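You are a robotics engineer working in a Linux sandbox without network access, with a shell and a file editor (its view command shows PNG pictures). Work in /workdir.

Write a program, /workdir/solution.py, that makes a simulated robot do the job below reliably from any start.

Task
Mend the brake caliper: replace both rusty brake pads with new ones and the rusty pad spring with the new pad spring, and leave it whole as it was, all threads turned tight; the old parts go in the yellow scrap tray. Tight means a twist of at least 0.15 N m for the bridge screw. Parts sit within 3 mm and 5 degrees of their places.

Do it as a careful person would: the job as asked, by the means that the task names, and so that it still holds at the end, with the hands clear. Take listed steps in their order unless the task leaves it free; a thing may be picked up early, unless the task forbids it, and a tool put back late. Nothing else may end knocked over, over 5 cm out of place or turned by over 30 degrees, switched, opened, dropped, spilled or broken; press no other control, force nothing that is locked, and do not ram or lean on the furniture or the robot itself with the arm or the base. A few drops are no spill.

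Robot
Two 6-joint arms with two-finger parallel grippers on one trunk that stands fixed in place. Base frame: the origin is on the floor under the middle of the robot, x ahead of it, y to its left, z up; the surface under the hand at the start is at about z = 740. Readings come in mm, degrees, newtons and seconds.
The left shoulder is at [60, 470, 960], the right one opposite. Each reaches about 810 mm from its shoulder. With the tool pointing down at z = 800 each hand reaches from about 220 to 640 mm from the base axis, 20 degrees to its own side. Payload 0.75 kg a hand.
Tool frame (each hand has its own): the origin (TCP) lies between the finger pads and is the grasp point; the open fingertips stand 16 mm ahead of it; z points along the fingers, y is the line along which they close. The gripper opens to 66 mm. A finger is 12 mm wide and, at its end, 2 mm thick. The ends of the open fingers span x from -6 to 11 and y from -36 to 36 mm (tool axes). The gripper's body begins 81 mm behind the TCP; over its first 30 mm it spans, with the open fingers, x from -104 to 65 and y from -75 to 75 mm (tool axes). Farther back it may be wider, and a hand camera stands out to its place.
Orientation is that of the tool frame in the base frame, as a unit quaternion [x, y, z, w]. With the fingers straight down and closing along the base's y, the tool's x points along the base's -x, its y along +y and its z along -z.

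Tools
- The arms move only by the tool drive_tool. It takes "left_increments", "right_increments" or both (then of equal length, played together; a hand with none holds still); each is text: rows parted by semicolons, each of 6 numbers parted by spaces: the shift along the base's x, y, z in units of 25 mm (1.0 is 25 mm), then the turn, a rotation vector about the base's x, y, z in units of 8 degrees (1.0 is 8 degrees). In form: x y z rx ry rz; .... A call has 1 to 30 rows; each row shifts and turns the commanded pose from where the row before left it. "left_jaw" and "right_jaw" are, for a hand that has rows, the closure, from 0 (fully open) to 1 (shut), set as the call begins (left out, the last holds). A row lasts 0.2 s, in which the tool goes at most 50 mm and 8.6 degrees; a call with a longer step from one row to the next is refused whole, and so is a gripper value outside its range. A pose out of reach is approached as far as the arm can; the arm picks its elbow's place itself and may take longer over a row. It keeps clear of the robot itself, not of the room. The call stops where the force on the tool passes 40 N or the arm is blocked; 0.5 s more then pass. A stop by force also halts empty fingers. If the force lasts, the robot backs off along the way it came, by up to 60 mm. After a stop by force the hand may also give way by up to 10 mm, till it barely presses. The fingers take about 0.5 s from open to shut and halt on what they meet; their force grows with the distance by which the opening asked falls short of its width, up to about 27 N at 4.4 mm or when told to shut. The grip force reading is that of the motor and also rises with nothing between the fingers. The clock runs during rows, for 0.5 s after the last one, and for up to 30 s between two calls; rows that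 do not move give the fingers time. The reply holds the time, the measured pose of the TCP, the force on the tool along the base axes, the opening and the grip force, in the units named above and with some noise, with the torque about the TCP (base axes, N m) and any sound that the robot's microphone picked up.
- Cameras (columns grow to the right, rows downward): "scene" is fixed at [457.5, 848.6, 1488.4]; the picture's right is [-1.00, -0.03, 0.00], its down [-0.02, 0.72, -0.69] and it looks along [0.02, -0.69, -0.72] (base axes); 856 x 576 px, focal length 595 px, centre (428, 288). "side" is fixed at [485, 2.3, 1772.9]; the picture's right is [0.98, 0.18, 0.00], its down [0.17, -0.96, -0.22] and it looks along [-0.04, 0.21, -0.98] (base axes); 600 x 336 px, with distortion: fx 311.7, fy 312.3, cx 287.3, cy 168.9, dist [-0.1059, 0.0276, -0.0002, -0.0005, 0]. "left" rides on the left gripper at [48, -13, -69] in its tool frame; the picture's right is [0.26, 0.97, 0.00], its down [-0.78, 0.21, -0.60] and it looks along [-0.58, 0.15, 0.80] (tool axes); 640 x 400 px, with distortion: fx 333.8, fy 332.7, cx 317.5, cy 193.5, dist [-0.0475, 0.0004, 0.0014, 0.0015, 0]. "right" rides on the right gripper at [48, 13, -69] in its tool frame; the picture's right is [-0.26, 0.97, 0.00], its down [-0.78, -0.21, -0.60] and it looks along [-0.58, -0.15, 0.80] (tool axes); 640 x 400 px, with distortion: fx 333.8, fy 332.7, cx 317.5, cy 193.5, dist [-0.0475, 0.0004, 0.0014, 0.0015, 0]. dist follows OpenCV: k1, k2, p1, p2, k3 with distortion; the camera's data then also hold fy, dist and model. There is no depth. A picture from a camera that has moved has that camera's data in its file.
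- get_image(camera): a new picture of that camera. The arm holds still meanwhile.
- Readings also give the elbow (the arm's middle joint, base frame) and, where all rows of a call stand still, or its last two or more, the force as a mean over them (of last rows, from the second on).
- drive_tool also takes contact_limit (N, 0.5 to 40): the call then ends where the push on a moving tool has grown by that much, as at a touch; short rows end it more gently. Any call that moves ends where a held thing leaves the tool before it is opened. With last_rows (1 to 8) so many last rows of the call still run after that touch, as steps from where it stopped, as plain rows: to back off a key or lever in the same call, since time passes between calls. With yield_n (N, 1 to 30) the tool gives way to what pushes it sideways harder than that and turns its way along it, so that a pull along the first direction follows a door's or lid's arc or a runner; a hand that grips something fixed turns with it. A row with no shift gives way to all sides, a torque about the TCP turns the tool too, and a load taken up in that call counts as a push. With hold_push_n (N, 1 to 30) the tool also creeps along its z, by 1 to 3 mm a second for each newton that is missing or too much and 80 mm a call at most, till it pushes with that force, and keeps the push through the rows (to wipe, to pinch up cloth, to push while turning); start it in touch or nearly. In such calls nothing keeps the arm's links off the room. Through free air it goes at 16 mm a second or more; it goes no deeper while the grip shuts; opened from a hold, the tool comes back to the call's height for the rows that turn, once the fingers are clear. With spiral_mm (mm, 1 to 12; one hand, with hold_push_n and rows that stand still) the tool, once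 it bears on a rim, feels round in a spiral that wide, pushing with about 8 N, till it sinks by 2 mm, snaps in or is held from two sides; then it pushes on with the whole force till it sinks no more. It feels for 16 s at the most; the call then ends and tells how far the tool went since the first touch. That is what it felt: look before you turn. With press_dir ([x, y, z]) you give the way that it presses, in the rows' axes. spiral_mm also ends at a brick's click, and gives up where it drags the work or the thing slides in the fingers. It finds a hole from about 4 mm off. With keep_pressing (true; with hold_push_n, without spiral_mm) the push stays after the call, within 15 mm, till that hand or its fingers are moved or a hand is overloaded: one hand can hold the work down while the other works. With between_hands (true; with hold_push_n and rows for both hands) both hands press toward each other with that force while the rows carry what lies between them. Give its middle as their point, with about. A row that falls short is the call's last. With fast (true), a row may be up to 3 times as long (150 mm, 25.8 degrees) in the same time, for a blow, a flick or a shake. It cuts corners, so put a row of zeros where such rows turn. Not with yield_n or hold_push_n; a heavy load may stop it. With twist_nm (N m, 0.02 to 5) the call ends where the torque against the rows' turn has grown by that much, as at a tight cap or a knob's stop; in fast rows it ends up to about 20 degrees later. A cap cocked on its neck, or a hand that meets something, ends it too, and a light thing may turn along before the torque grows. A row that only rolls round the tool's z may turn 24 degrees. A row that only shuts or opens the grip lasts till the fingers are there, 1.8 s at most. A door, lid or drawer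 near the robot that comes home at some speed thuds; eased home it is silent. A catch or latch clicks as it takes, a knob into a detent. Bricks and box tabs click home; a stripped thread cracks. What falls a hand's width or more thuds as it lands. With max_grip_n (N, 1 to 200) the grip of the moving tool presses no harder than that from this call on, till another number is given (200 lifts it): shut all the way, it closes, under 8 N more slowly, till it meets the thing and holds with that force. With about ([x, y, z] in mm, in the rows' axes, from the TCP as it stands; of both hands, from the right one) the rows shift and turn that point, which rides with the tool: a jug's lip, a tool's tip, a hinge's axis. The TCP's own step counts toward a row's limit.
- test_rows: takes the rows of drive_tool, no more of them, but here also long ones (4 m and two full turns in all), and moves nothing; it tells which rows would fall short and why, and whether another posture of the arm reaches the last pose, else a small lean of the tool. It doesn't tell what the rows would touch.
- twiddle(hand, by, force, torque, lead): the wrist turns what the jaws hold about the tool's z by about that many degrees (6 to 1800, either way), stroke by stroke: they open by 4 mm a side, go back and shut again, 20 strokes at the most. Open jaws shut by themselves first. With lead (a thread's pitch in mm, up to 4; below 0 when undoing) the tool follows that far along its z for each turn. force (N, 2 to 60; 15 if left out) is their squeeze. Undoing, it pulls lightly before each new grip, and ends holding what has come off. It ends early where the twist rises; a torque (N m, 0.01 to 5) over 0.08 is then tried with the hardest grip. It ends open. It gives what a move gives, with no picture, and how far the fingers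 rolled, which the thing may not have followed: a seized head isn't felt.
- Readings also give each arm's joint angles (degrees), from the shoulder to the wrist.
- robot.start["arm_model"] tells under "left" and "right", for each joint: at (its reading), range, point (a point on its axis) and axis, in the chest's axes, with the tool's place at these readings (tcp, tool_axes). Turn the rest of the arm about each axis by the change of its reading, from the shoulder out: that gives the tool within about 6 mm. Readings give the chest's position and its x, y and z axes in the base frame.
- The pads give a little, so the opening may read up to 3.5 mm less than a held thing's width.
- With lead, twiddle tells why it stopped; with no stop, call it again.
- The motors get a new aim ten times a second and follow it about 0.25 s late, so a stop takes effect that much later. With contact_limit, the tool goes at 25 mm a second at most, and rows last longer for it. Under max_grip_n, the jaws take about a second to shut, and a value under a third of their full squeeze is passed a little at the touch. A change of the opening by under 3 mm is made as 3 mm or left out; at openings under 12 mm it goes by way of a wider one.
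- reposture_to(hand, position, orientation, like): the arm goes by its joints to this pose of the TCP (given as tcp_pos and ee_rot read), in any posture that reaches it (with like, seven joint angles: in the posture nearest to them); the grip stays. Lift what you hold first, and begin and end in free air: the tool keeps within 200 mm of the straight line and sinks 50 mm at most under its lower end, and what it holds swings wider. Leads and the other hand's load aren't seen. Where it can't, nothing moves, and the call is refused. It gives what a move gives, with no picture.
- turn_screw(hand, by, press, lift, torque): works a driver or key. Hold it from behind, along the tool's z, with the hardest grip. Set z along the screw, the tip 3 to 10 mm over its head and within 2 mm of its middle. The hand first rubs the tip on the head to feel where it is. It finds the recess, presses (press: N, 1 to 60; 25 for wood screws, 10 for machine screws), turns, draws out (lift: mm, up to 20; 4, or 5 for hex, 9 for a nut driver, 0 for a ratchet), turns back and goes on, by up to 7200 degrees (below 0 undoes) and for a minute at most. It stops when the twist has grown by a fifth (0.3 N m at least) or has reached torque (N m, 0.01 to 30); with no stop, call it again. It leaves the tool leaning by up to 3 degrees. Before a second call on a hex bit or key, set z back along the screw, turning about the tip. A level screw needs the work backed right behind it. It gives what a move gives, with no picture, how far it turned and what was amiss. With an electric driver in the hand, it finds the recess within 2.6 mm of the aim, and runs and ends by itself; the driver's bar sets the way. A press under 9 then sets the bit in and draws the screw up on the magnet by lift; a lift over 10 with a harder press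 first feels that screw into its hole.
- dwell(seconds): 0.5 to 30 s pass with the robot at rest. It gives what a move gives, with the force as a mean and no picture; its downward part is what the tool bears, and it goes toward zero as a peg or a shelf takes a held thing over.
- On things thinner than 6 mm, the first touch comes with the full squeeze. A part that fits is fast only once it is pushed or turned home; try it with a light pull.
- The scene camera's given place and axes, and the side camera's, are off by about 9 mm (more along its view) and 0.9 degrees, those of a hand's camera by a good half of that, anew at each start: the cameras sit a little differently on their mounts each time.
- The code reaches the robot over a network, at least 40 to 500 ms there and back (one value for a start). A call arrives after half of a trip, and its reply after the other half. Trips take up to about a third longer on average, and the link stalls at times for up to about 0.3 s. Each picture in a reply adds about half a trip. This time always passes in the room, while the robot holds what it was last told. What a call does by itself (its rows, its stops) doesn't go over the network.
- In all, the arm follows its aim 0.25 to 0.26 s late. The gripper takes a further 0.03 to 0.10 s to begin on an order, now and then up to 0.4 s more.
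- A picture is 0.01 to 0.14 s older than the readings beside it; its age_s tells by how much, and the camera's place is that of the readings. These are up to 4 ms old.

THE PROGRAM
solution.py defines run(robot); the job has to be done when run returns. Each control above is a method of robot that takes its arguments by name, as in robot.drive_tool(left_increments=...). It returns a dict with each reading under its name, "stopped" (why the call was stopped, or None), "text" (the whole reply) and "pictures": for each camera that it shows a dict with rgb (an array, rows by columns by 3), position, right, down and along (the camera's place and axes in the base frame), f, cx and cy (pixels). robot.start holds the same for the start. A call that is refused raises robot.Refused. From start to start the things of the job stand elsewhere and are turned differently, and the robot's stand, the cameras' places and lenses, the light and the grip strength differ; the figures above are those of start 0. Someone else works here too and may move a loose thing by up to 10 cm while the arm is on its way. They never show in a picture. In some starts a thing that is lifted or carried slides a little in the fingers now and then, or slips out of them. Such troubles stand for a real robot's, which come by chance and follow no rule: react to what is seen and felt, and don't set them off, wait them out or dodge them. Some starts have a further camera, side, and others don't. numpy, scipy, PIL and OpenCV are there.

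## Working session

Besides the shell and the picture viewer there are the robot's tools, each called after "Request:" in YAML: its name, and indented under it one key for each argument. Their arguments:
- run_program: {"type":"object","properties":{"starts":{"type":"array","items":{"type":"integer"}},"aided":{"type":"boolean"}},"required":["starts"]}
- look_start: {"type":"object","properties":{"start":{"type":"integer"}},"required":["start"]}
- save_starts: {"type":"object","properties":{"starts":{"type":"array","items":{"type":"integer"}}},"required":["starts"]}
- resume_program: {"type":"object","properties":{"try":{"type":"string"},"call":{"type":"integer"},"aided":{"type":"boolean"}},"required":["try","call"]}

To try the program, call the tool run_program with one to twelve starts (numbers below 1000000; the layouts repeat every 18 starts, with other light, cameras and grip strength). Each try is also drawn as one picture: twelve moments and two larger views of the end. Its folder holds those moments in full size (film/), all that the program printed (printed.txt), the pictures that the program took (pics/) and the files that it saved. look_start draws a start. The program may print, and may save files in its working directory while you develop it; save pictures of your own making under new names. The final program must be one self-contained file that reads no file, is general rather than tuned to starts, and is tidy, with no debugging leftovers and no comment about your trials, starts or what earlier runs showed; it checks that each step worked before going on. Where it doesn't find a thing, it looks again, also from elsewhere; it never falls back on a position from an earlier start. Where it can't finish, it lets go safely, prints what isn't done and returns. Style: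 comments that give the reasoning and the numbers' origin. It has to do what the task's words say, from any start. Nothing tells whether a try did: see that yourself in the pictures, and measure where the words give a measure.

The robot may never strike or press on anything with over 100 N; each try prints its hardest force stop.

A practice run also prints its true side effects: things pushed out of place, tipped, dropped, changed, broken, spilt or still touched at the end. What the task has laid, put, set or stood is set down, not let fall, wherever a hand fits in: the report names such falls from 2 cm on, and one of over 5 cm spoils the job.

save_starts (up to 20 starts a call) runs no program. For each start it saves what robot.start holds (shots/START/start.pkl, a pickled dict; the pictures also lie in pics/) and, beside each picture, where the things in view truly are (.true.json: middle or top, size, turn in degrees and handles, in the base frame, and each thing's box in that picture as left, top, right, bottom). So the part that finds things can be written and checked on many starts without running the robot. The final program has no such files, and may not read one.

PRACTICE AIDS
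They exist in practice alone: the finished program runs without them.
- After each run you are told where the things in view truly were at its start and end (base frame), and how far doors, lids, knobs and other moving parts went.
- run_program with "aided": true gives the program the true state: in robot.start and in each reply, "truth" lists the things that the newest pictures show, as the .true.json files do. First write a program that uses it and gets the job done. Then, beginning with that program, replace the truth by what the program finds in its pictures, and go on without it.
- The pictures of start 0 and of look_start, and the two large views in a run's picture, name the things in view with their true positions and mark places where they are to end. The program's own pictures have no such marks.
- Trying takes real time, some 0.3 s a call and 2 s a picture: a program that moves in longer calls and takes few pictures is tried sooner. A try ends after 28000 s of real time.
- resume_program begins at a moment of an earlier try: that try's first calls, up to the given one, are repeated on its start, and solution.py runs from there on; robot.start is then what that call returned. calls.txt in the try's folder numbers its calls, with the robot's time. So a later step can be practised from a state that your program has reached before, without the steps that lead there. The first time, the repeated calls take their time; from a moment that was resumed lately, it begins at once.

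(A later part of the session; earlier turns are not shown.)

```bash
cd /workdir && cat src/e_arm.py src/f_cell.py
```

```text
# ---------------------------------------------------------------------------------------------
# The arms. Joint angles here: azimuth, upper arm from upright, elbow bend, forearm roll, wrist
# bend, tool roll. All zero is the arm stretched straight up.
# ---------------------------------------------------------------------------------------------

DOWN = np.diag([-1., 1, -1])        # fingers straight down, closing along the base's y
TIP = np.array([3., 0, 16])         # between the fingertips, in the tool's axes
FULL_GAP = 66.
# The ranges of robot.start["arm_model"] in these angles, less a margin for sag. The elbow keeps
# 17 degrees of bend, since a stretched arm cannot correct its reach.
LOWEST = np.array([-170, -85, 17, -165, 12, -168.])
HIGHEST = np.array([170, 80.3, 160, 165, 121, 168.])
# Half of the band in which each joint's friction holds it still, from reversing small steps.
FRICTION = np.array([.15, .8, .42, .15, .2, .15])
# Where the middle of that band lies, since the arm sags, and by how much this may differ.
SAG, SAG_RANGE = np.array([[0, -.8, -.55, 0, 0, 0], [.3, .9, .8, .4, .5, .4]])
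PARKED = np.array([0, -20, 115, 0, 85, 0.])
STILL = "0 0 0 0 0 0"


class Trouble(Exception):
    """A step did not work."""


class Stuck(Trouble):
    """A part does not follow a light pull."""


class Lost(Trouble):
    """A thing is not where it was believed to be."""

    def __init__(self, thing, how):
        super().__init__("the %s %s" % (thing.name, how))
        self.thing = thing


class Arm:
    """One arm: its kinematics, its calibration and moves that land where they are meant to."""

    def __init__(self, robot, side):
        self.robot, self.side = robot, side
        model = robot.start["arm_model"][side]
        points = np.array(model["point"])
        self.shoulder = points[1] + np.round(robot.start["chest position"])
        self.links = [norm(b - a) for a, b in
                      ((points[1], points[3]), (points[3], points[5]), (points[5], model["tcp"]))]
        self.sag, self.held, self.adrift, self.touching, self.rows_played = SAG, None, True, False, 0
        self.base = self.grip = None
        self.joints = self.aim = self.inverse(self.reading(robot.start))
        self.note(robot.start)
        self.mount = inv(self.reading(robot.start)) @ camera_pose(robot.start["pictures"][side])
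        # Joint offsets (6), shoulder shift (3), sag of shoulder and elbow (2), camera mount (6),
        # and what is left over near the posture of the last picture (6).
        self.errors, self.seen_at = np.zeros(23), self.joints

    def reading(self, reply):
        return pose(reply[self.side + "_tcp_pos"],
                    Rotation.from_quat(reply[self.side + "_ee_rot"]).as_matrix())

    def chain(self, q):
        """Elbow, wrist and the tool's pose, as the motors would report them."""
        base = rot_z(q[0])
        upper, fore = base @ rot_y(q[1]), base @ rot_y(q[1] + q[2])
        tool = fore @ rot_z(q[3]) @ rot_y(q[4]) @ rot_z(q[5])
        elbow = self.shoulder + self.links[0] * upper[:, 2]
        wrist = elbow + self.links[1] * fore[:, 2]
        return elbow, wrist, pose(wrist + self.links[2] * tool[:, 2], tool)

    def forward(self, q):
        return self.chain(q)[2]

    def inverse(self, tools):
        """Joints for one or many reported poses, elbow up; beyond reach it comes out straight."""
        upper, fore, hand = self.links
        wrist = tools[..., :3, 3] - hand * tools[..., :3, 2] - self.shoulder
        far = norm(wrist, axis=-1)
        rise, inner, bend = np.arccos(np.clip(
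            [wrist[..., 2] / far, (far ** 2 + upper ** 2 - fore ** 2) / (2 * upper * far),
             (far ** 2 - upper ** 2 - fore ** 2) / (2 * upper * fore)], -1, 1))
        azimuth, pitch = np.arctan2(wrist[..., 1], wrist[..., 0]), rise - inner + bend
        ca, sa, cp, sp = np.cos(azimuth), np.sin(azimuth), np.cos(pitch), np.sin(pitch)
        forearm = np.array([[ca * cp, sa * cp, -sp], [-sa, ca, 0 * ca], [ca * sp, sa * sp, cp]])
        m = np.einsum("ij...,...jk->ik...", forearm, tools[..., :3, :3])
        return np.degrees(np.stack([azimuth, rise - inner, bend, np.arctan2(m[1, 2], m[0, 2]),
                                    np.arccos(np.clip(m[2, 2], -1, 1)), np.arctan2(m[2, 1], -m[2, 0])], -1))

    def rough_joints(self, tools):
        return self.inverse(shifted(tools, -self.errors[6:9])) - self.errors[:6]

    def strain(self, tools):
        """How ill poses suit the arm: its aim scatters as it stretches and as the hand leans."""
        q = self.rough_joints(tools)
        lean = np.degrees(np.arccos(np.clip(-tools[..., 2, 2], -1, 1)))
        spare = np.minimum(q - LOWEST, HIGHEST - q).min(-1)
        cost = (np.clip(50 - q[..., 2], 0, None) / 11) ** 2 + (lean / 22) ** 2 + (q[..., 5] / 200) ** 2
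        return np.where((spare > 3) & (lean < 68), cost + np.clip(7 - spare, 0, None) ** 2 / 4, np.inf)

    def nearness(self, q):
        return np.exp(-.5 * np.sum(((q - self.seen_at) / (15, 15, 25, 25, 25, 80)) ** 2))

    def place(self, q=None):
        """The true pose of the tool at these joint readings."""
        q, errors = self.joints if q is None else q, self.errors
        bent = q + errors[:6]
        bent[1:3] += errors[9:11] * (np.sin(np.radians([q[1], q[1] + q[2]])) - (.75, 1))
        tool = shifted(self.forward(bent), errors[6:9])
        return motion(errors[17:] * self.nearness(q), tool[:3, 3]) @ tool

    def camera(self, tool=None):
        return (self.place() if tool is None else tool) @ motion(self.errors[11:17], TIP) @ self.mount

    def joints_for(self, tool):
        """The readings at which the tool truly has this pose; None if the arm cannot take it."""
        q = self.rough_joints(tool)
        for _ in range(2):
            q = self.inverse(tool @ inv(self.place(q)) @ self.forward(q))
        return q if np.all((q >= LOWEST) & (q <= HIGHEST)) else None

    def note(self, reply):
        self.reply = reply
        self.gap = reply[self.side + "_finger_gap"]
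        self.joints = self.inverse(self.reading(reply))

    def anchor(self):
        """Rows are steps from the robot's own command; this sets that command to a known pose.

        A stop moves the command, and over many rows it creeps by some millimetres."""
        aim, self.rows_played = self.forward(self.aim), 0
        try:
            self.note(self.robot.reposture_to(
                hand=self.side, position=aim[:3, 3].tolist(), like=self.reply[self.side + "_joint angles"],
                orientation=Rotation.from_matrix(aim[:3, :3]).as_quat().tolist()))
            self.adrift = bool(self.reply["stopped"])
        except self.robot.Refused:
            self.adrift = True

    def drive(self, aims, jaw=None, rest=0):
        """Plays joint aims, one a row. Returns the reason if the robot stopped the call."""
        if self.adrift or (self.rows_played > 36 and not self.touching):
            self.anchor()
        poses, rows = [self.forward(q) for q in (self.aim, *aims)], []
        for a, b in zip(poses, poses[1:]):
            row = change_between(a, b) / (25, 25, 25, 8, 8, 8)
            parts = int(max(norm(row[:3]) / 1.95, norm(row[3:]) / 1.07)) + 1
            rows += [" ".join("%.6f" % x for x in row / parts)] * parts
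        rows += [STILL] * rest
        self.rows_played += len(rows)
        options = {} if jaw is None else {self.side + "_jaw": float(np.clip(jaw, 0, 1))}
        for first in range(0, len(rows), 30):
            options[self.side + "_increments"] = ";".join(rows[first:first + 30])
            try:
                reply = self.robot.drive_tool(**options)
            except self.robot.Refused as refusal:
                self.adrift = True
                raise Trouble("a move was refused: %s" % refusal) from refusal
            self.note(reply)
            stopped = reply["stopped"] or ("out of reach" in reply["text"] and "out of reach")
            if stopped:
                self.aim = self.joints + self.sag
                self.anchor()
                if self.held and "left the tool" in stopped:
                    raise Lost(self.held, "slipped out of the fingers")
                return stopped
        if len(aims):
            self.aim = aims[-1]

    def follow(self, path, touching=False, rest=0):
        """Moves the joints along a path, the aims leading each joint by its sag and friction."""
        lead, band = self.aim - self.joints, 1.3 * FRICTION
        if not (self.touching or self.adrift):
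            self.sag = np.clip(self.sag, lead - band, lead + band).clip(SAG - SAG_RANGE, SAG + SAG_RANGE)
        aims, slack, last = [], np.clip(lead - self.sag, -band, band), self.joints
        for q in path:
            step = q - last
            wanted = np.sign(step) * np.maximum(FRICTION, np.sign(step) * slack)
            slack = slack + (wanted - slack) * np.clip(abs(step) / .08, 0, 1)
            aims.append(q + self.sag + slack)
            last = q
        self.touching = touching
        return self.drive(aims, rest=rest)

    def path_through(self, poses):
        path = [self.joints_for(tool) for tool in poses]
        if any(q is None for q in path):
            raise Trouble("the %s arm cannot reach %s" % (self.side, poses[-1][:3, 3].round()))
        return path

    def glide(self, target, pace=8., touching=False):
        """Goes straight to a pose, in rows of `pace` mm and at most half as many degrees."""
        start = self.place()
        change = change_between(start, target)
        count = int(max(norm(change[:3]), 2 * norm(change[3:])) / pace) + 1
        poses = [motion(change * (k + 1) / count, start[:3, 3]) @ start for k in range(count)]
        return self.follow(self.path_through(poses), touching)

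    def miss(self, target, point=TIP):
        """How far a point of the tool is from where the target pose puts it, and the turn left."""
        tool = self.place()
        return change_between(tool, target, carry(tool, point))

    def settle(self, target, sideways=1., upright=1.5, point=TIP, tries=6):
        """Nudges the tool in free air until it is at the pose; friction leaves it short at first."""
        for _ in range(tries):
            miss, tool = self.miss(target, point), self.place()
            if norm(miss[:2]) < sideways and abs(miss[2]) < upright and norm(miss[3:]) < 1.2:
                return True
            miss[3:] *= norm(miss[3:]) > 1
            self.glide(motion(miss, carry(tool, point)) @ tool, 10)
        return False

    def lower(self, target, enough=1.5, point=TIP, presses=(1, 4, 7)):
        """Sinks to a pose against light contact, and tells how far above it the tool stays.

        The arm gives about 2 mm for each newton, so aiming 7 mm too deep is still a light push."""
        for press in presses:
            self.glide(raised(target, -press), 3, touching=True)
            high = -self.miss(target, point)[2]
            if high < enough:
                break
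        return high

    def rise(self, height):
        """Goes straight up by so much, or as far as it can."""
        for target in (raised(self.place(), each) for each in np.arange(height, 5, -15)):
            if self.joints_for(target) is not None:
                return self.glide(target)

    def open_to(self, gap):
        self.drive([], jaw=1 - gap / FULL_GAP, rest=2)

    def shut(self):
        self.drive([], jaw=1, rest=4)


# ---------------------------------------------------------------------------------------------
# What the program believes about the work cell, and how pictures correct it.
# ---------------------------------------------------------------------------------------------

# Deviations of Arm.errors before any picture: the task's figures for the joints and the camera's
# mount, and what such a model leaves unexplained (0.4 mm, 0.15 degrees).
ARM_DOUBT = np.r_[1.2, 1.2, 1.5, 3, 3, 3, 4, 4, 3, .7, .7, 6, 4, 6, .4, .4, .4, .4, .4, .4, .15, .15, .15]
SURE = spread(.05, .05)


def standing(mm, degrees):
    """The doubt about a thing that rests on a level surface."""
    return spread((mm, mm, .3), (.2, .2, degrees))


class Thing:
    """A shape on a base: a fixture, another part, a hand, or (None) the bench.

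    `local` is its pose in the base's axes, None while unknown; `errors` corrects that pose."""

    def __init__(self, name, shape, paint=None, rests=()):
        self.name, self.shape, self.paint, self.rests = name, shape, paint, rests
        self.base = self.local = self.last = None
        self.doubted = False    # whether its place is only a search's guess
        self.errors = np.zeros(6)

    def place(self):
        local = self.local @ motion(self.errors)
        return self.base.place() @ local if self.base else local

    def on(self, base):
        return inv(base.place()) @ self.place()

    def known(self):
        return self.local is not None and (not isinstance(self.base, Thing) or self.base.known())

    def lineage(self):
        """Itself and all that carries it."""
        chain = [self]
        while chain[-1].base:
            chain.append(chain[-1].base)
        return chain


class Cell:
    """A Kalman filter over both arms' errors and the poses of all things."""

    def __init__(self, robot, things):
        self.robot, self.things = robot, things
        self.arms = [Arm(robot, side) for side in ("left", "right")]
        for arm in self.arms:
            arm.fingers = Thing("fingers", None)
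            arm.fingers.base, arm.fingers.local = arm, np.eye(4)
        members = [*self.arms, *things, *(arm.fingers for arm in self.arms)]
        ends = np.cumsum([len(member.errors) for member in members])
        self.state, self.doubt = np.zeros(ends[-1]), np.zeros((ends[-1], ends[-1]))
        for member, end in zip(members, ends):
            member.span = np.arange(end - len(member.errors), end)
            member.errors = self.state[member.span[0]:end]
        for arm in self.arms:
            self.doubt[arm.span, arm.span] = ARM_DOUBT ** 2
        self.casts = {name: Picture(data).cast for name, data in robot.start["pictures"].items()}

    def put(self, thing, base, local, doubt):
        """Starts the belief about a thing afresh; the doubt is about its own axes."""
        thing.base, thing.local, thing.errors[:] = base, local, 0
        self.doubt[thing.span] = self.doubt[:, thing.span] = 0
        self.doubt[np.ix_(thing.span, thing.span)] = doubt

    def widen(self, thing, doubt):
        self.doubt[np.ix_(thing.span, thing.span)] += doubt

    def forget(self, thing):
        """Gives up the belief about a thing, all but where it last was for sure."""
        if thing.known() and not thing.doubted:
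            thing.last = thing.place()[:3, 3]
        for arm in self.arms:
            arm.held = None if arm.held is thing else arm.held
        self.put(thing, None, None, SURE)

    def riders(self, thing):
        return [other for other in self.things if other.known() and thing in other.lineage()]

    def scenery(self, arm=None, without=()):
        """All that is known to be there, with the arm's own fingers."""
        if arm:
            arm.fingers.shape = finger_shape(round(arm.gap, 1))
        return [(thing.shape, thing.place()) for thing in self.things + ([arm.fingers] if arm else [])
                if thing.known() and thing not in without]

    def picture(self, camera):
        return Picture(self.robot.get_image(camera=camera)["pictures"][camera], self.casts[camera])

    def snap(self, arm):
        """A picture from the hand; the arm's left-over error is carried on to this posture."""
        picture = self.picture(arm.side)
        arm.joints = arm.inverse(picture.given @ inv(arm.mount))
        kept, local = arm.nearness(arm.joints) * .95, arm.span[-6:]
        self.state[local] *= kept
        self.doubt[local] *= kept
        self.doubt[:, local] *= kept
        self.doubt[local, local] += (1 - kept ** 2) * ARM_DOUBT[-6:] ** 2
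        arm.seen_at = arm.joints
        return picture

    def learn(self, picture, arm, thing, along=(), count=30, share=.6):
        """Fits a thing's outline, with that of the things `along`, and corrects the state by it.

        Returns the share of the outline that agreed; 0, and no change, if it does not show about there."""
        others = [] if thing is arm.fingers else self.scenery(arm, (thing, *along))
        camera, place = arm.camera(), thing.place()
        about = carry(place, thing.shape.middle)
        slopes = np.zeros((6, len(self.state)))
        for k in np.unique(np.concatenate([member.span for member in (arm, *thing.lineage())])):
            self.state[k] += .01
            slopes[:, k] = 100 * change_between(place, camera @ inv(arm.camera()) @ thing.place(), about)
            self.state[k] -= .01
        expected = slopes @ self.doubt @ slopes.T + spread(.1, .05)
        unsure = np.sqrt(np.trace(expected[:3, :3])) * picture.focal[0] / norm(about - camera[:3, 3])
        result = fit(picture, camera, [(each.shape, each.place()) for each in (thing, *along)], others,
                     expected, about, search=unsure > 6)
        change = change_between(np.eye(4), result.step, about)
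        if not result.good(count, share) or change @ np.linalg.solve(expected, change) > 60:
            return 0.
        gain = self.doubt @ slopes.T @ np.linalg.inv(expected)
        self.state += gain @ change
        self.doubt -= gain @ (expected - result.covariance) @ gain.T
        return result.share

    def shows_paint(self, picture, arm, thing):
        """Whether a thing's paint shows about where it should; this works from too near for an outline."""
        paints = first_hit(arm.camera(), picture.rays(picture.grid.reshape(-1, 2)), self.scenery(arm))[1]
        expected, seen = paints == thing.paint, picture.paint[thing.paint][2::4, 2::4].ravel() > .5
        return (expected & seen).sum() >= .7 * (expected | seen).sum()

    def learn_fingers(self, picture, arm):
        """The fingers' outline tells how the camera sits on its mount."""
        arm.fingers.shape = finger_shape(round(arm.gap, 1))
        return self.learn(picture, arm, arm.fingers)
```

```bash
cd /workdir && cat src/g_move.py
```

```text
# ---------------------------------------------------------------------------------------------
# Getting about without touching anything, and looking at things.
# ---------------------------------------------------------------------------------------------

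STAND = (stand_shape(), pose((0, 0, BENCH)))
# Bench points to look at in turn when a thing has to be searched for all over.
LOOKOUTS = [(x, y) for x in (400, 600) for y in (-130, 130, -390, 390)]


def cheapest(costs, allowed, most=300):
    """The lowest finite cost in an array whose index passes a test, and that index."""
    for flat in np.argsort(costs, axis=None)[:most]:
        index = np.unravel_index(flat, costs.shape)
        if np.isfinite(costs[index]) and allowed(*index):
            return costs[index], index
    return np.inf, None


def leaning(arm, point, lean, yaw):
    """The fingertips at a point, the hand leaning back toward its shoulder, then turned about it."""
    out = unit((point - arm.shoulder) * (1, 1, 0))
    axes = turn(np.cross(out, EZ) * lean) @ rot_z(np.degrees(np.arctan2(out[1], out[0]))) @ DOWN
    return turned(pose(point - axes @ TIP, axes), EZ * yaw, point)


def sweep(start, goal, pace):
    """Joints along the even way from start to goal; a pace of 6 is about 50 mm a row."""
    count = int(abs(goal - start) @ (1.2, 1.2, 1, 1, 1, .8) / pace) + 1
    return [start + (goal - start) * (k + 1) / count for k in range(count)]


class Mover(Cell):
    def __init__(self, robot, things):
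        super().__init__(robot, things)
        self.busy, self.album, self.searches = None, [], 0
        self.floor = BENCH + 120    # until all is found the hands stay above everything on the bench

    def gaps(self, points, obstacles, berth=0.):
        """How far each point is from the bench, or from a berth round the stand and the obstacles (60 at most)."""
        gaps = np.minimum(points[:, 2] - self.floor, 60.)
        for shape, place in (STAND, *obstacles):
            local = carry(inv(place), points)
            near = norm(local - shape.middle, axis=1) < shape.radius + 60
            if near.any():
                gaps[near] = np.minimum(gaps[near], shape.clearance(local[near]) - berth)
        return gaps

    def room(self, tool, gap, obstacles, margin=0., berth=0.):
        """The least distance between the hand and anything else.

        It is counted beyond a margin, which shrinks to nothing toward the fingertips."""
        hand = hand_shape(round(gap))
        points = np.vstack([hand.corners, hand.spots[::5]])
        margins = margin * np.clip((TIP[2] - points[:, 2] - 8) / 35, 0, 1)
        least = (self.gaps(carry(tool, points), obstacles, berth) - margins).min()
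        for shape, place in obstacles:
            corners = carry(inv(tool) @ place, shape.corners[::3])
            corners = corners[corners[:, 2] < -50]
            least = min(least, hand.clearance(corners).min(initial=60) - margin - berth)
        return least

    def use(self, arm):
        """Only one arm is over the bench at a time."""
        if self.busy not in (None, arm):
            self.go(self.busy, PARKED)
        self.busy = arm

    def way(self, arm, goal):
        """Joints along as low an arch to a goal as the things in between allow; None if none does."""
        load = self.riders(arm.held) if arm.held else []
        obstacles = self.scenery(without=load)
        cargo = np.vstack([[TIP], *(carry(thing.on(arm), thing.shape.corners) for thing in load)])

        def room(q):
            tool = arm.place(q)
            return min(self.room(tool, arm.gap, obstacles), self.gaps(carry(tool, cargo), obstacles).min())

        start, pace = arm.joints, 4 if load else 6
        needed, best = min(20, room(start) - 3, room(goal) - 3), (-np.inf,)
        for lift in (0, 4, 8, 13, 20, 30):
            # Raising the upper arm lifts the hand, and the wrist makes up for its tilt.
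            high = [np.clip(q + (0, -lift, 0, 0, lift, 0), LOWEST, HIGHEST) for q in (start, goal)]
            path = sweep(start, high[0], 3) + sweep(*high, pace) + sweep(high[1], goal, 3)
            best = max(best, (min(room(q) for q in path), -lift, path if lift else path[1:-1]))
            if best[0] >= needed:
                break
        return best[2] if best[0] >= min(needed, 6) and room(start) > 1 else None

    def go(self, arm, goal):
        """Goes to joint angles; a hand that is hemmed in first rises straight up."""
        for _ in range(4):
            path = self.way(arm, goal)
            if path:
                stopped = arm.follow(path)
                if stopped:
                    arm.rise(40)
                    raise Trouble("the %s arm was stopped on its way: %s" % (arm.side, stopped))
                return
            arm.rise(30)
        raise Trouble("the %s arm has no free way" % arm.side)

    def travel(self, arm, tool):
        self.use(arm)
        self.go(arm, arm.path_through([tool])[0])

    def view(self, point, distance, bearing=0, arms=None):
        """Takes a hand to where its camera sees a point from about this bearing, unhidden.

        Returns that arm, or None if there is no such place."""
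        arms = arms or [arm for arm in self.arms if arm.held] or self.arms
        obstacles = self.scenery(without=[arm.held for arm in self.arms])
        rolls, leans = np.arange(-140, 141, 20), (0, 12, 24, 36)
        # The fingers fill the picture's lower half, so the point is put 12 degrees above its middle.
        sight = distance * unit(np.array([.05, -.22, 1]))

        def viewpoint(arm, lean, roll):
            axes = pose(rotation=leaning(arm, point, lean, 0)[:3, :3] @ rot_z(-roll))
            return shifted(axes, point - carry(arm.camera(axes), sight))

        def allowed(a, *index):
            tool = tools[(a, *index)]
            hidden = first_hit(arms[a].camera(tool), sight[None], obstacles)[0][0] < 1 - 45 / distance
            return not hidden and self.room(tool, arms[a].gap, obstacles) > (60 if arms[a].held else 25) - 1

        tools = np.array([[[viewpoint(arm, lean, roll) for roll in rolls] for lean in leans] for arm in arms])
        costs = np.array([arm.strain(each) / 3 + 2 * (arm is not self.busy) for arm, each in zip(arms, tools)])
        _, index = cheapest(costs + ((rolls - bearing) / 35) ** 2, allowed)
        if index is None:
            return None
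        arm = arms[index[0]]
        self.travel(arm, tools[index])
        return arm

    def inspect(self, thing, distance, bearing=0, arms=None, along=()):
        """Looks at a thing with a hand's camera. Returns what learn() does."""
        top = carry(thing.place(), np.vstack([thing.shape.corners, thing.shape.middle]))
        for farther in (1, 1.25, 1.55):
            arm = self.view(np.r_[top[-1, :2], top[:, 2].max()], distance * farther, bearing, arms)
            if arm:
                break
        else:
            return 0.
        picture = self.snap(arm)
        seen = self.learn(picture, arm, thing, along)
        if distance >= 200 and not arm.held:
            self.album.append((picture.paint[GREY] - picture.paint[STEEL] > .6, picture.lens, arm.camera()))
        return seen

    def lookouts(self, last):
        """Pictures to search in, with the camera's pose, what may hide things, and the error (mm)."""
        if last is not None:
            for bearing in (-60, 60):
                yield from self.lookout(last, 300, bearing)
        for name in sorted(set(self.casts) - {"left", "right"}):
            if self.busy and not self.busy.held:
                self.go(self.busy, PARKED)
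            picture = self.picture(name)
            yield picture, picture.given, [STAND, *self.scenery()], 20
        for bearing in (0, 80, -80):
            for spot in LOOKOUTS:
                yield from self.lookout(spot, 380, bearing)

    def top_at(self, spot):
        """The point over a spot on the bench that is level with the known things around it."""
        column = np.r_[spot[:2], BENCH] + np.outer(np.arange(0, 150, 5), EZ)
        near = [shape.clearance(carry(inv(place), column)) < 20 for shape, place in self.scenery()]
        return column[max([0, *(np.flatnonzero(np.any(near, axis=0)) - 3)])]

    def lookout(self, spot, distance, bearing):
        arm = self.view(self.top_at(spot), distance, bearing)
        if arm:
            picture = self.snap(arm)
            yield picture, arm.camera(), [STAND, *self.scenery(arm)], 15

    def find(self, thing, tries=30):
        """Searches the bench for an upright thing, with what sits in it, and confirms it from nearer by."""
        fitted = [part for part in self.things if part.base is thing]
        whole = joined((thing.shape, np.eye(4)), *((part.shape, part.local) for part in fitted))
        for picture, camera, others, error in islice(self.lookouts(thing.last), tries):
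            found = [place for _, place in hunt(picture, camera, whole, thing.paint, thing.rests, others)
                     if all(shape.clearance(carry(inv(other) @ place, whole.spots[::5])).min() > -error / 3
                            for shape, other in self.scenery())]
            for place in found[:1]:
                self.put(thing, None, level(place, thing.rests), upright_doubt(place, error, 3))
                if self.inspect(thing, 200 + 1.2 * whole.radius, along=fitted):
                    return True
                self.put(thing, None, None, SURE)
        return False

    def witnesses(self, point):
        """Three pictures of the surroundings of a point, from above anything that may have fallen there."""
        if self.busy:
            self.busy.rise(BENCH + 190 - self.busy.place()[2, 3])
        floor, self.floor, witnesses = self.floor, BENCH + 150, []
        self.searches += 1      # each search looks from other sides than the one before
        try:
            for bearing in np.array([0, -100, 100]) + wrapped(27 * self.searches, 70):
                arm = self.view(np.maximum(self.top_at(point), (-np.inf, -np.inf, BENCH + 30)), 330, bearing)
                if arm:
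                    arm.open_to(FULL_GAP)
                    picture = self.snap(arm)
                    witnesses.append(Witness(picture, arm.camera(), [STAND, *self.scenery(arm)]))
        finally:
            self.floor = floor
        return witnesses

    def leads(self, part):
        """Points to look for a part at: where it was last, then wherever its paint shows near there."""
        tried = [part.last]
        yield part.last
        for picture, camera, others, _ in self.lookouts(part.last):
            for point in patches(picture, camera, part.paint, BENCH + 10, 30, picture.uncovered(camera, others))[:2]:
                apart = [norm((point - other)[:2]) for other in tried]
                if min(apart) > 40 and apart[0] < 420:
                    tried.append(point)
                    yield point

    def whereabouts(self, part, near):
        """Poses, any side up, in which a part may lie near a point; the likeliest first."""
        witnesses, others, found = self.witnesses(near), self.scenery(), []
        niches = [base.place() @ local for base, local in part.niches if base.known()]

        def checked(score, place):
            doubt, about, shares = spread(3, 4), carry(place, part.shape.middle), []
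            for witness in witnesses:
                result = fit(witness.picture, witness.camera, [(part.shape, place)], witness.others, doubt, about)
                shares.append(result.share * result.good(12, .5))
                if shares[-1]:
                    place, doubt = result.step @ place, result.covariance + spread(.7, .3)
            return score * np.mean(shares), place

        def gaps(points):
            return self.gaps(points, others)

        for point in clusters(witnesses, part.paint, near, gaps)[:3] if witnesses else []:
            guesses = likeliest(witnesses, part.shape, point, gaps, niches)
            found += sorted((checked(*guess) for guess in guesses), key=lambda entry: -entry[0])[:1]
        return [place for worth, place in sorted(found, key=lambda entry: -entry[0])
                if worth > 0 and gaps(carry(place, part.shape.spots)).min() < 9]

    def bare(self, points):
        """For each point, whether some earlier picture showed plain bench there."""
        seen = np.zeros(len(points), bool)
        for grey, lens, camera in self.album:
            local = carry(inv(camera), points)
            pixels = lens.pixels(local)
            shown = lens.shows(pixels) & (local[:, 2] > 50)
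            seen[shown] |= grey[tuple(np.int32(pixels[shown].T[::-1]))]
        return seen


def resting(height, period):
    return [pose((0, 0, BENCH + height), rot_z(yaw)) for yaw in range(0, period, 15)]


def level(place, rests):
    """The resting pose nearest to a fitted one, at its spot and heading."""
    rest = max(rests, key=lambda each: each[2, :3] @ place[2, :3])
    return pose(np.r_[place[:2, 3], rest[2, 3]], rot_z(yaw_of(place @ inv(rest))) @ rest[:3, :3])


def upright_doubt(place, mm, degrees):
    """The doubt about a thing on the bench, in its own axes, whichever of its sides is up."""
    axes = np.kron(np.eye(2), place[:3, :3])
    return axes.T @ standing(mm, degrees) @ axes
```

```bash
cd /workdir && cat src/h_hand.py
```

```text
# ---------------------------------------------------------------------------------------------
# Picking parts up and setting them down.
# ---------------------------------------------------------------------------------------------

# The tool's pose in the part's axes, the opening it reads, the opening to come with, and an added
# cost if the grip is a makeshift.
Grip = namedtuple("Grip", "pose width opening extra")


def pinches(point, axis, width, play, extra=0., slant=0):
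    """Grips from above that close along an axis at a point of a part, at every lean about it.

    A fingertip that leans, or slants to the other one's side, reaches lower with one corner, so
    it grips higher."""
    grips = []
    for closing in (axis, -axis):
        for lean in range(-45, 46, 5):
            along = turn(closing * lean) @ -EZ
            axes = turn(np.cross(axis, EZ) * slant) @ np.array([np.cross(closing, along), closing, along]).T
            tips = np.add(point, EZ * (4 * abs(axes[2, 0]) + .4 * (width + play) * abs(axes[2, 1])))
            grips.append(Grip(pose(tips - axes @ TIP, axes), width, width + play, extra))
    return grips


def all_round(points, axis, width, play, extra, depths=(5, 3, 1.5, 0, -1), step=10):
    """Grips along an axis that come from any side; the farther past a point they reach, the better."""
    grips = []
    for along in turn(np.outer(range(0, 360, step), axis)) @ np.roll(axis, 1):
        for closing in (axis, -axis):
            axes = np.array([np.cross(closing, along), closing, along]).T
            grips += [Grip(pose(point + depth * along - axes @ TIP, axes), width, width + play,
                           extra + (depths[0] - depth) / 3) for point in points for depth in depths]
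    return grips


def blindness(place, grips):
    """A cost for grips that lean so far to the camera's side that it sees a part only edge-on."""
    low = -np.array([place[2, :3] @ grip.pose[:3, 0] for grip in grips])
    return np.where(low < .73, 10 * (low - .5).clip(0), np.inf)


def stance(shape, rotation):
    """The shape on the bench in this attitude."""
    return pose((0, 0, BENCH - (shape.corners @ rotation[2]).min()), rotation)


class Part(Thing):
    """A thing to be carried. `draw` is how far it has to rise to be out of the caliper.

    `makeshifts` are grips good enough to fetch it out of a corner or to set it up after a fall.
    `tilts` are turns in which it may be put down if upright cannot be done, with their cost."""

    def __init__(self, name, shape, paint, period, draw, grips, makeshifts, tilts=()):
        self.stances = [(stance(shape, rotation), cost) for rotation, cost in ((np.eye(3), 0), *tilts)]
        super().__init__(name, shape, paint, resting(self.stances[0][0][2, 3] - BENCH, period))
        self.grips, self.makeshifts, self.draw = grips, makeshifts, draw
        self.niches = []    # bases, and poses in them, that hold it closely

    def admits(self, grip):
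        """Whether the open hand gets to a grip without touching the part itself."""
        hand, points = hand_shape(round(grip.opening)), carry(inv(grip.pose), self.shape.spots[::2])
        return all(hand.clearance(points + EZ * back).min() > 1 for back in (0, 12, 30))


def held_doubt(local, mm, degrees, twist=.4):
    """The doubt about a held part: between flat fingers it can slide and swing, but hardly twist."""
    to_part = np.kron(np.eye(2), local[:3, :3].T) @ lever(local[:3, 3] - TIP)
    return to_part @ spread((mm, .25, mm), (twist, degrees, twist)) @ to_part.T


class Handler(Mover):
    RELAY = 5.      # what setting a part down on the way and gripping it anew counts, in strain

    def strains(self, grips, places, lift):
        """For each arm, place and grip: the worst strain of coming, gripping and lifting."""
        tools = places[:, None] @ np.array([grip.pose for grip in grips])
        worst = [np.max([arm.strain(tools), arm.strain(raised(tools, lift)), arm.strain(backed(tools, 40))], axis=0)
                 for arm in self.arms]
        return np.array(worst) + [grip.extra for grip in grips]

    def clear(self, part, place, grip, others=None, berth=0.):
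        """Whether there is room for the hand to come and to shut; a makeshift grip does with half the margin."""
        others = self.scenery(without=self.riders(part)) if others is None else others
        return all(self.room(backed(place @ grip.pose, back), gap, others, 3.5 if grip.extra else 7, berth) > 0
                   for back, gap in ((0, grip.opening), (40, grip.opening), (20, grip.opening), (0, grip.width)))

    def clear_of_bench(self, part, rest, grip, drop=.5):
        return self.clear(part, shifted(rest, (450, 0, drop)), grip, [])

    def taking(self, part, grips):
        """For each arm and grip, the cost of taking the part from where it is."""
        here = part.place()
        costs = self.strains(grips, here[None], self.lift_of(part)) + blindness(here, grips)
        costs[..., [not (np.isfinite(costs[..., g]).any() and self.clear(part, here, grip))
                    for g, grip in enumerate(grips)]] = np.inf
        return costs

    def any_grips(self, part):
        """Whatever grips work where the part lies, the best one from each side."""
        grips, here, chosen = [*part.grips, *part.makeshifts], part.place(), {}
        costs = self.strains(grips, here[None], self.lift_of(part)).min(0)[0] + blindness(here, grips)
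        for grip in (grips[g] for g in np.argsort(costs)[:np.isfinite(costs).sum()]):
            side = tuple(grip.pose[:3, :3].round(1).ravel())
            if side not in chosen and len(chosen) < 60 and part.admits(grip) and self.clear(part, here, grip):
                chosen[side] = grip
        if not chosen:
            raise Lost(part, "lies where no hand gets at it")
        return list(chosen.values())

    def righting_grips(self, part, rest):
        """For a part lying on the bench: a few grips by which it can be set up, leaning least."""
        grips, ups = part.makeshifts, [up for up, _ in part.stances if up[2, 2] > .1]
        drops = -(np.array([rest, *ups])[:, None] @ np.array([grip.pose for grip in grips]))[..., 2, 2]
        leans = np.degrees(np.arccos(drops.clip(-1, 1)))
        costs = ((leans[0] ** 2 + leans[1:] ** 2) / 500 + [grip.extra for grip in grips] + blindness(rest, grips)
                 + np.where((leans[0] < 55) & (leans[1:] < 65), 0, np.inf))
        chosen = {}
        for u, g in zip(*np.unravel_index(np.argsort(costs, axis=None)[:np.isfinite(costs).sum()], costs.shape)):
            side, grip = tuple(grips[g].pose[:3, :3].round(1).ravel()), grips[g]
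            if len(chosen) < 4 and side not in chosen and all(
                    self.clear_of_bench(part, each, grip) for each in (rest, ups[u])) and part.admits(grip):
                chosen[side] = grip
        return list(chosen.values())

    def bench_places(self, part, rest=None):
        """Poses on bare bench that leave 20 mm free all round the part, upright unless told.

        Farther out than x = 570 the arms aim badly."""
        rest = part.rests[0] if rest is None else rest
        xs, ys = np.arange(240, 700, 5.), np.arange(-540, 540, 5.)
        ground = lattice(xs, ys, [BENCH]).reshape(-1, 3)
        others = self.scenery(without=self.riders(part))
        free = np.min([self.gaps(ground + EZ * height, others) - height for height in (2, 14)], axis=0) > -.1
        places = np.array([pose((x, y, 0), rot_z(yaw)) for x in range(320, 571, 25)
                           for y in range(-450, 451, 25) for yaw in range(0, 360, 20)]) @ rest
        points = places[:, :2, :3] @ part.shape.spots[::10].T + places[:, :2, 3:]
        cells = np.int32((points[:, 0] - xs[0]) / 5), np.int32((points[:, 1] - ys[0]) / 5)
        for usable in (free & self.bare(ground), free):
            margin = 5 * cv2.distanceTransform(np.uint8(usable).reshape(len(xs), -1), cv2.DIST_L2, 3)
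            fitting = margin[cells].min(1) > 20
            if fitting.sum() > 100:
                break
        return places[fitting]

    def plan(self, part, places, lift, care=1., extra=0.):
        """The cost of bringing a part to one of these places, and the arm and grip to begin with.

        The last item is None, or a pose on the bench where the part has to be gripped anew."""
        here, grips, take = part.place(), part.grips, self.taking(part, part.grips)
        leave = care * self.strains(grips, places, lift) + np.reshape(extra, (-1, 1))
        direct, index = cheapest(take + leave, lambda a, p, g: self.clear(part, places[p], grips[g]))
        best = (direct, self.arms[index[0]], grips[index[2]], None) if index else (np.inf, None, None, None)
        if direct > self.RELAY + 1 and np.isfinite(take).any():
            finish = np.array([[cheapest(row[:, g], lambda p: self.clear(part, places[p], grip), 4)[0]
                                for g, grip in enumerate(grips)] for row in leave])
            spots = self.bench_places(part)
            between = self.strains(grips, spots, 25) / 2
            legs = take + between, between + finish[:, None]
            way = norm(spots[:, :3, 3] - here[:3, 3], axis=1) + norm(spots[:, :3, 3] - places[0, :3, 3], axis=1)
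            totals = sum(leg.min((0, 2)) for leg in legs) + way / 600 + self.RELAY

            # These totals leave out whether the hand has room, so they only bound the cost from below.
            for s in np.argsort(totals)[:80]:
                if totals[s] >= best[0] - .3:
                    break
                (first, index), (second, _) = (
                    cheapest(leg[:, s], lambda a, g: self.clear(part, spots[s], grips[g]), 12) for leg in legs)
                total = first + second + way[s] / 600 + self.RELAY
                if total < best[0]:
                    best = total, self.arms[index[0]], grips[index[1]], spots[s]
        return best

    def plan_aside(self, part, grips, take, drop=.5):
        """The arm, grip and place by which a part best gets onto the bench near the caliper.

        A part that cannot be set upright yet is laid where a next grip can do that."""
        best = np.inf, None, None, None
        for rest, cost in part.stances:
            costs = take + [cost if self.clear_of_bench(part, rest, grip, drop) else np.inf for grip in grips]
            if costs.min() >= best[0]:
                continue
            places = self.bench_places(part, rest)
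            extra = sum(norm(places[:, :3, 3] - thing.place()[:3, 3], axis=1) for thing in (part, self.caliper)) / 200
            onward = self.righting_grips(part, rest) if rest[2, 2] < .1 else None
            if onward == []:
                continue
            if onward:
                strains = self.strains(onward, places, 65).min(0)
                extra += strains.min(1) / 2

            @lru_cache(maxsize=None)
            def goes_on(p, berth):
                return not onward or self.clear(part, raised(places[p], .5), onward[strains[p].argmin()], berth=berth)

            costs = costs + self.strains(grips, places, 25) / 2 + extra[:, None]
            # A tilted part gives way as it lands, and then the hand sinks up to 16 mm lower than planned.
            for berth, risk in ((16, 0), (6, 4)):
                total, index = cheapest(costs + risk, lambda a, p, g: goes_on(p, berth / 2) and self.clear(
                    part, raised(places[p], drop), grips[g], berth=berth), 2000)
                if index:
                    break
            if total < best[0]:
                best = total, self.arms[index[0]], grips[index[2]], places[index[1]]
        if np.isinf(best[0]):
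            raise Trouble("no hand can put the %s on the bench" % part.name)
        return best[1:]

    def best_place(self, arm, places, lift, extra=0.):
        """Of these places, the one that suits the grip the hand has; the last 3 mm the part may drop."""
        part = arm.held
        costs = self.strains([arm.grip], places, lift)[self.arms.index(arm), :, 0] + extra
        _, index = cheapest(costs, lambda p: self.clear(part, raised(places[p], 3), arm.grip))
        if index is None:
            raise Trouble("the %s cannot be put in its place from this grip" % part.name)
        return places[index]

    def put_aside(self, arm):
        """Sets the held part on the bench. If it has to be left tilted, it topples and is looked for anew."""
        part, take = arm.held, np.array([[[0 if each is arm else np.inf]] for each in self.arms])
        try:
            _, _, place = self.plan_aside(part, [arm.grip], take, 5)
        except Trouble:
            # It has swung too far in the fingers, so it is put down as it hangs from an upright hand.
            rest = stance(part.shape, DOWN @ arm.grip.pose[:3, :3].T)
            places = self.bench_places(part, raised(rest, max(0, BENCH - carry(rest @ arm.grip.pose, TIP)[2])))
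            place = self.best_place(arm, places, 25, norm(places[:, :3, 3] - part.place()[:3, 3], axis=1) / 200)
        self.set_down(arm, None, place)
        if max(abs(place[2, :3])) < .999:
            self.forget(part)

    def bring_out(self, part):
        """Fetches a part out of a corner, or sets it up after a fall."""
        grips = self.any_grips(part)
        arm, grip, _ = self.plan_aside(part, grips, self.taking(part, grips))
        self.pick(arm, part, grip)
        self.put_aside(arm)

    def lift_of(self, part):
        """How far a part has to rise to be free: the rack's slots are 16 mm deep, and a part that
        lies on its side may swing down."""
        return (part.draw if part.base is self.caliper else 30) + 35 * min(1, 1 - part.place()[2, 2])

    def sees(self, arm, part):
        """Corrects the belief from where the hand is now. Returns whether the part shows there."""
        picture = self.snap(arm)
        if part.base:
            self.learn(picture, arm, part.base)
        return self.learn(picture, arm, part, count=20)

    def pick(self, arm, part, grip):
        def tool(back=0):
            return backed(part.place() @ grip.pose, back)

        def check():
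            # Someone may have moved it meanwhile, unless it is in the caliper.
            if not self.sees(arm, part) and part.base is not self.caliper:
                raise Lost(part, "is not where it was")

        self.use(arm)
        arm.open_to(grip.opening)
        if arm.joints_for(tool(90)) is not None:
            self.travel(arm, tool(90))
            self.sees(arm, part)
        self.travel(arm, tool(40))
        check()
        for _ in range(3):
            arm.glide(tool(16), 6)
            arm.settle(tool(16), 1.2, 2)
            check()
            arm.glide(tool(), 3)
            arm.settle(tool(), 1.5, 1, tries=2)
            if norm(arm.miss(tool())[:3]) < 3.5:    # else a finger has come down on top of something
                break
        arm.shut()
        if not -2.2 < arm.gap - grip.width < (.6 * (grip.opening - grip.width) if grip.extra else 3):
            arm.open_to(grip.opening)
            arm.glide(backed(arm.place(), 40))
            raise Lost(part, "was not between the fingers")
        # Shutting centres the part and squares it to the fingers; in their plane it stays put.
        nominal, lift, crooked, part.doubted = inv(grip.pose), self.lift_of(part), grip.extra > 0, False
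        rest = part.base, part.on(part.base) if part.base else part.place()
        local = motion(change_between(nominal, part.on(arm), TIP) * (1, 0, 1, 0, 1, 0), TIP) @ nominal
        self.put(part, arm, local, held_doubt(local, 1, 1.2 + 3 * crooked, .4 + 3 * crooked))
        arm.held, arm.grip, gripped = part, grip._replace(pose=inv(local), extra=1), arm.place()
        # A pad may cant and wedge in its slot; lifting in stages keeps the pull under about 20 N.
        for height in np.linspace(0, lift, int(lift / 40) + 2)[1:]:
            stopped = arm.glide(raised(gripped, height), 4) or arm.miss(raised(gripped, height))[2] > 20
            if stopped:
                break
        else:
            arm.settle(raised(gripped, lift), 4, 4, tries=3)
        if stopped or arm.miss(raised(gripped, lift))[2] > 6:
            arm.lower(gripped)
            self.release(arm, *rest, spread(1.5, 2))
            raise Stuck("the %s does not come free" % part.name)
        self.check_hold(arm)

    def check_hold(self, arm, over=None):
        """Makes sure the part is still held, and sees how it sits now; it creeps in any grip."""
        part = arm.held
        if arm.gap < arm.grip.width / 2:
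            raise Lost(part, "slipped out of the fingers")
        picture = self.snap(arm)
        if over:
            self.learn(picture, arm, over)
        self.widen(part, held_doubt(part.on(arm), 1, 1, .2))
        if not self.learn(picture, arm, part, count=15, share=.7):
            self.refit(picture, arm)
        arm.grip = arm.grip._replace(pose=inv(part.on(arm)))
        return picture

    def refit(self, picture, arm):
        """Finds the held part after it has slid, or swung about the line between the fingertips."""
        part, tool = arm.held, arm.place()
        others, trials, least = self.scenery(arm, self.riders(part)), [], 20
        axes, was = np.kron(np.eye(2), tool[:3, :3]), part.on(arm)
        for swing, twist in ((0, .5), *((angle, 5) for angle in range(-90, 91, 15))):
            result = fit(picture, arm.camera(), [(part.shape, tool @ turned(was, EY * swing, TIP))], others,
                         axes @ spread((3.5, .5, 3.5), (twist, 7, twist)) @ axes.T, carry(tool, TIP), search=True)
            if result.good(least, .6):
                trials.append((result.share - 5 / result.count - abs(swing) / 900, twist,
                               inv(tool) @ result.step @ tool @ turned(was, EY * swing, TIP)))
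                if result.good(40, .8):
                    break
            if twist < 1:   # steel mirrors what is near it, so a poor fit alone does not prove a swing
                least = max(least, .8 * result.count)
        if trials:
            _, twist, local = max(trials, key=lambda trial: trial[0])
            self.put(part, arm, local, held_doubt(local, 1, 1.5, min(twist, 1.5)))
            self.learn(picture, arm, part, count=15)

    def carrying(self, arm, place):
        """The tool's pose that brings the held part to a place."""
        return place @ inv(arm.held.on(arm))

    def release(self, arm, base, local, doubt):
        part, arm.held = arm.held, None
        self.put(part, base, local, doubt)
        arm.follow([arm.joints])    # takes the push off, lest the hand jump as it opens
        arm.open_to(arm.grip.opening)
        arm.glide(backed(arm.place(), 20), 4)
        arm.glide(backed(arm.place(), 20), 6)

    def set_down(self, arm, base, local):
        """Stands the held part on the bench or on a base, feeling for the surface."""
        def tool(height):
            return self.carrying(arm, raised(base.place() @ local if base else local, height))

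        self.travel(arm, tool(25))
        self.check_hold(arm, base)
        arm.glide(tool(10), 4)
        arm.settle(tool(10), 3, 2.5, tries=3)
        for depth in (4, 8, 12, 16):
            arm.glide(tool(-depth), 2.5, touching=True)
            if -arm.miss(tool(-depth))[2] > 3.5:
                break
        reached = level(arm.held.on(base) if base else arm.held.place(), [local])
        self.release(arm, base, reached, upright_doubt(reached, 2, 2))
```

```bash
cd /workdir && cat src/i_screw.py
```

```text
# ---------------------------------------------------------------------------------------------
# Turning the screws. At the caliper the arms cannot stand the long hex key upright, but the top
# of each head is six-sided, and fingertips on its flats give about 0.2 N m before they slip.
# ---------------------------------------------------------------------------------------------

TIGHT = .15         # N m, from the task


class Spinner:
    """One hand at one screw, turning about the screw's axis stroke by stroke."""

    OPEN = 24.      # leaves 5 mm on each side of the head

    def __init__(self, job, screw):
        self.job, self.screw, self.flats = job, screw, None
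        yaws, point = np.arange(-160, 161, 5), screw.place()[:3, 3] + EZ * 10
        choices = []
        for arm in job.arms:
            for lean in (0, 10, 15, 20, 25, 30, 35):
                tools = np.array([leaning(arm, point, lean, yaw) for yaw in yaws])
                bad = yaws[np.isinf(arm.strain(tools)) | (arm.rough_joints(tools)[:, 2] < 26)]
                low, high = max([-165, *bad[bad <= 0]]) + 5, min([165, *bad[bad >= 0]]) - 5
                if high - low >= 60:
                    choices.append((high - low - 3 * lean, arm, lean, low, high))
        if not choices:
            raise Trouble("no hand can turn the " + screw.name)
        _, self.arm, self.lean, self.low, self.high = max(choices, key=lambda choice: choice[0])
        self.middle = (self.low + self.high) / 2
        job.use(self.arm)
        self.arm.open_to(self.OPEN)
        for yaw, back in ((self.low / 4, 70), (self.high / 4, 35)):
            self.yaw = yaw
            if self.arm.joints_for(backed(self.tool(yaw), back)) is not None:
                job.travel(self.arm, backed(self.tool(yaw), back))
                job.learn(job.snap(self.arm), self.arm, job.caliper, [job.bridge])

    def rise(self):
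        """How far the head stands above its seat."""
        return self.screw.on(self.job.caliper)[2, 3] - HEAD_SEAT

    def tool(self, yaw, press=0):
        """A deep grip, just clear of the bridge, holds best; but the head's lowest 3 mm are round,
        so for a hard twist the fingertips stay above them (`flats` then says by how much more)."""
        if self.flats is None:
            height = max(1.5, 2.3 + .04 * self.lean - self.rise())
        else:
            height = 4.4 + .03 * self.lean + self.flats
        return leaning(self.arm, self.screw.place()[:3, 3] + EZ * (height - press), self.lean, yaw)

    def swing(self, yaw, pace=7.5, press=0, touching=False):
        """Returns whether the hand got there unstopped."""
        yaws = np.linspace(self.yaw, yaw, int(abs(yaw - self.yaw) / pace) + 2)[1:]
        path = self.arm.path_through([self.tool(each, press) for each in yaws])
        stopped = self.arm.follow(path, touching, 2 * touching)
        self.yaw = yaws[norm(path - self.arm.joints, axis=1).argmin()] if stopped else yaw
        return not stopped

    def come_down(self):
        self.arm.glide(backed(self.tool(self.yaw), 12), 6)
        self.arm.settle(backed(self.tool(self.yaw), 12), 1.5, 3, tries=3)
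        self.arm.glide(self.tool(self.yaw), 3)

    def leave(self):
        self.arm.glide(backed(self.tool(self.yaw), 25), 5)

    def look(self):
        """Measures the head's height. Returns whether it stands upright about where believed."""
        picture = self.job.snap(self.arm)
        self.job.learn(picture, self.arm, self.job.caliper, [self.job.bridge])
        self.job.widen(self.screw, spread((.1, .1, .7), .1))
        return self.job.learn(picture, self.arm, self.screw, count=12, share=.6)

    def holding(self):
        """The head reads 10.5 across its flats and 12 across its corners."""
        return 9.5 < self.arm.gap < 13.5

    def grip(self, yaw):
        if self.swing(yaw):
            self.arm.settle(self.tool(yaw), 1.5, 1)
            self.arm.shut()
        return self.holding()

    def let_go(self, held):
        """After a grip that missed or slid off, the hand finds the head anew."""
        self.arm.open_to(self.OPEN)
        if not held:
            self.leave()
            self.look()
            self.come_down()
        return held

    def turn(self, yaw, pace, press=0):
        return self.swing(yaw, pace, press, True) and self.holding()

    def hard_arc(self, attempt):
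        """The ends of a slow stroke on the flats; its place and height change with each attempt."""
        self.flats = (0, -.6, .6)[attempt % 3]
        half = min(36, self.high - self.middle)
        middle = np.clip(self.middle + (0, 20, -20, 40)[attempt % 4], self.low + half, self.high - half)
        return middle - half, middle + half

    def spin(self, sense):
        """Light strokes for about a turn, then a look at the head; sense 1 undoes."""
        self.flats, span = None, self.high - self.low
        first, last = (self.low, self.high)[::sense]
        for _ in range(int(np.ceil(300 / span))):
            # The thread takes only under a light push; aiming 4 mm too deep gives about 2 N.
            press = 4 * (sense < 0 and self.rise() > SCREW_FREE - 1.2)
            if self.let_go(self.grip(first) and self.turn(last, 7.5, press)):
                rise = np.clip(self.rise() + sense * PITCH * span / 360, 0, SCREW_FREE)
                self.screw.local = raised(self.screw.local, rise - self.rise())
        self.swing(self.middle)
        self.look()

    def lifts_out(self):
        """A light pull: a free screw comes up with the hand, a held one lets it rise 5 mm at most."""
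        if not self.grip(self.middle):
            return self.let_go(False)
        low = self.arm.place()
        held = not self.arm.glide(raised(low, 13), 3, touching=True) and self.holding()
        rose = self.arm.place()[2, 3] - low[2, 3]
        self.arm.glide(low if held else self.arm.place(), 3, touching=True)
        return self.let_go(held) and rose > 8.5

    def undo(self):
        if self.rise() > SCREW_FREE - 1.2 and not self.look():
            return None     # only a screw that has left its thread can lean
        self.come_down()
        self.look()
        for attempt in range(20):
            if self.rise() < 1.2:
                first, last = self.hard_arc(attempt)
                self.let_go(self.grip(first) and self.turn(last, 2.5))
            self.spin(1)
            if self.rise() > SCREW_FREE - 1.2 and self.lifts_out():
                return self.leave()
        raise Trouble("the %s does not come out of its thread" % self.screw.name)

    def centre(self):
        """A screw that came down on its bush's rim leans; a pinch from two sides rights it."""
        self.flats = 0
        self.arm.open_to(32)
        self.come_down()
        for _ in range(4):
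            seen = 0
            for yaw in (self.middle - 45, self.middle + 45):
                self.grip(np.clip(yaw, self.low, self.high))
                self.arm.open_to(32)
                seen += self.look() > 0
            if seen == 2 and self.rise() < SCREW_FREE + 1.3:
                return self.leave()
        raise Trouble("the %s does not drop into its hole" % self.screw.name)

    def twists(self, yaws):
        """Turns on in steps, and after each reads the twist about the screw off the wrist."""
        readings = []
        for yaw in yaws:
            if not self.swing(yaw, 3.1, touching=True) or self.arm.gap < 9.5:
                break
            moment = self.arm.reply[self.arm.side + "_moment"]
            readings.append(-self.arm.place()[:3, 2] @ moment / np.cos(np.radians(self.lean)))
        return readings

    def force_on(self, attempt):
        """Turns the head until the fingers ride over its corners. Returns the twist that took.

        A dry run with open fingers shows the wrist's own friction. The twist peaks briefly at
        each corner and single readings scatter by 0.03 N m, so two in a row are averaged."""
        last, first = self.hard_arc(attempt)
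        self.swing(first)
        idle = self.twists(np.linspace(first, last, 7)[1:])
        loaded = self.twists(np.linspace(first, last, 13)[1:]) if self.grip(first) else []
        self.let_go(self.holding())
        if len(idle) < 6 or len(loaded) < 2:
            return 0.
        return np.convolve(loaded, (.5, .5), "valid").max() - np.mean(idle)

    def tighten(self):
        """Returns whether the twist was confirmed; each hard stroke adds a little to it."""
        self.come_down()
        self.look()
        twists = []
        for attempt in range(24):
            if max(twists, default=0) < TIGHT / 2:
                self.spin(-1)
            if self.rise() < 1:
                twists.append(self.force_on(attempt))
            if sum(twist >= TIGHT for twist in twists) == 3 or len(twists) == 12:
                self.leave()
                print("  the %s took up to %.2f N m" % (self.screw.name, max(twists)))
                return max(twists) >= TIGHT
        raise Trouble("the %s does not go down its thread" % self.screw.name)
```

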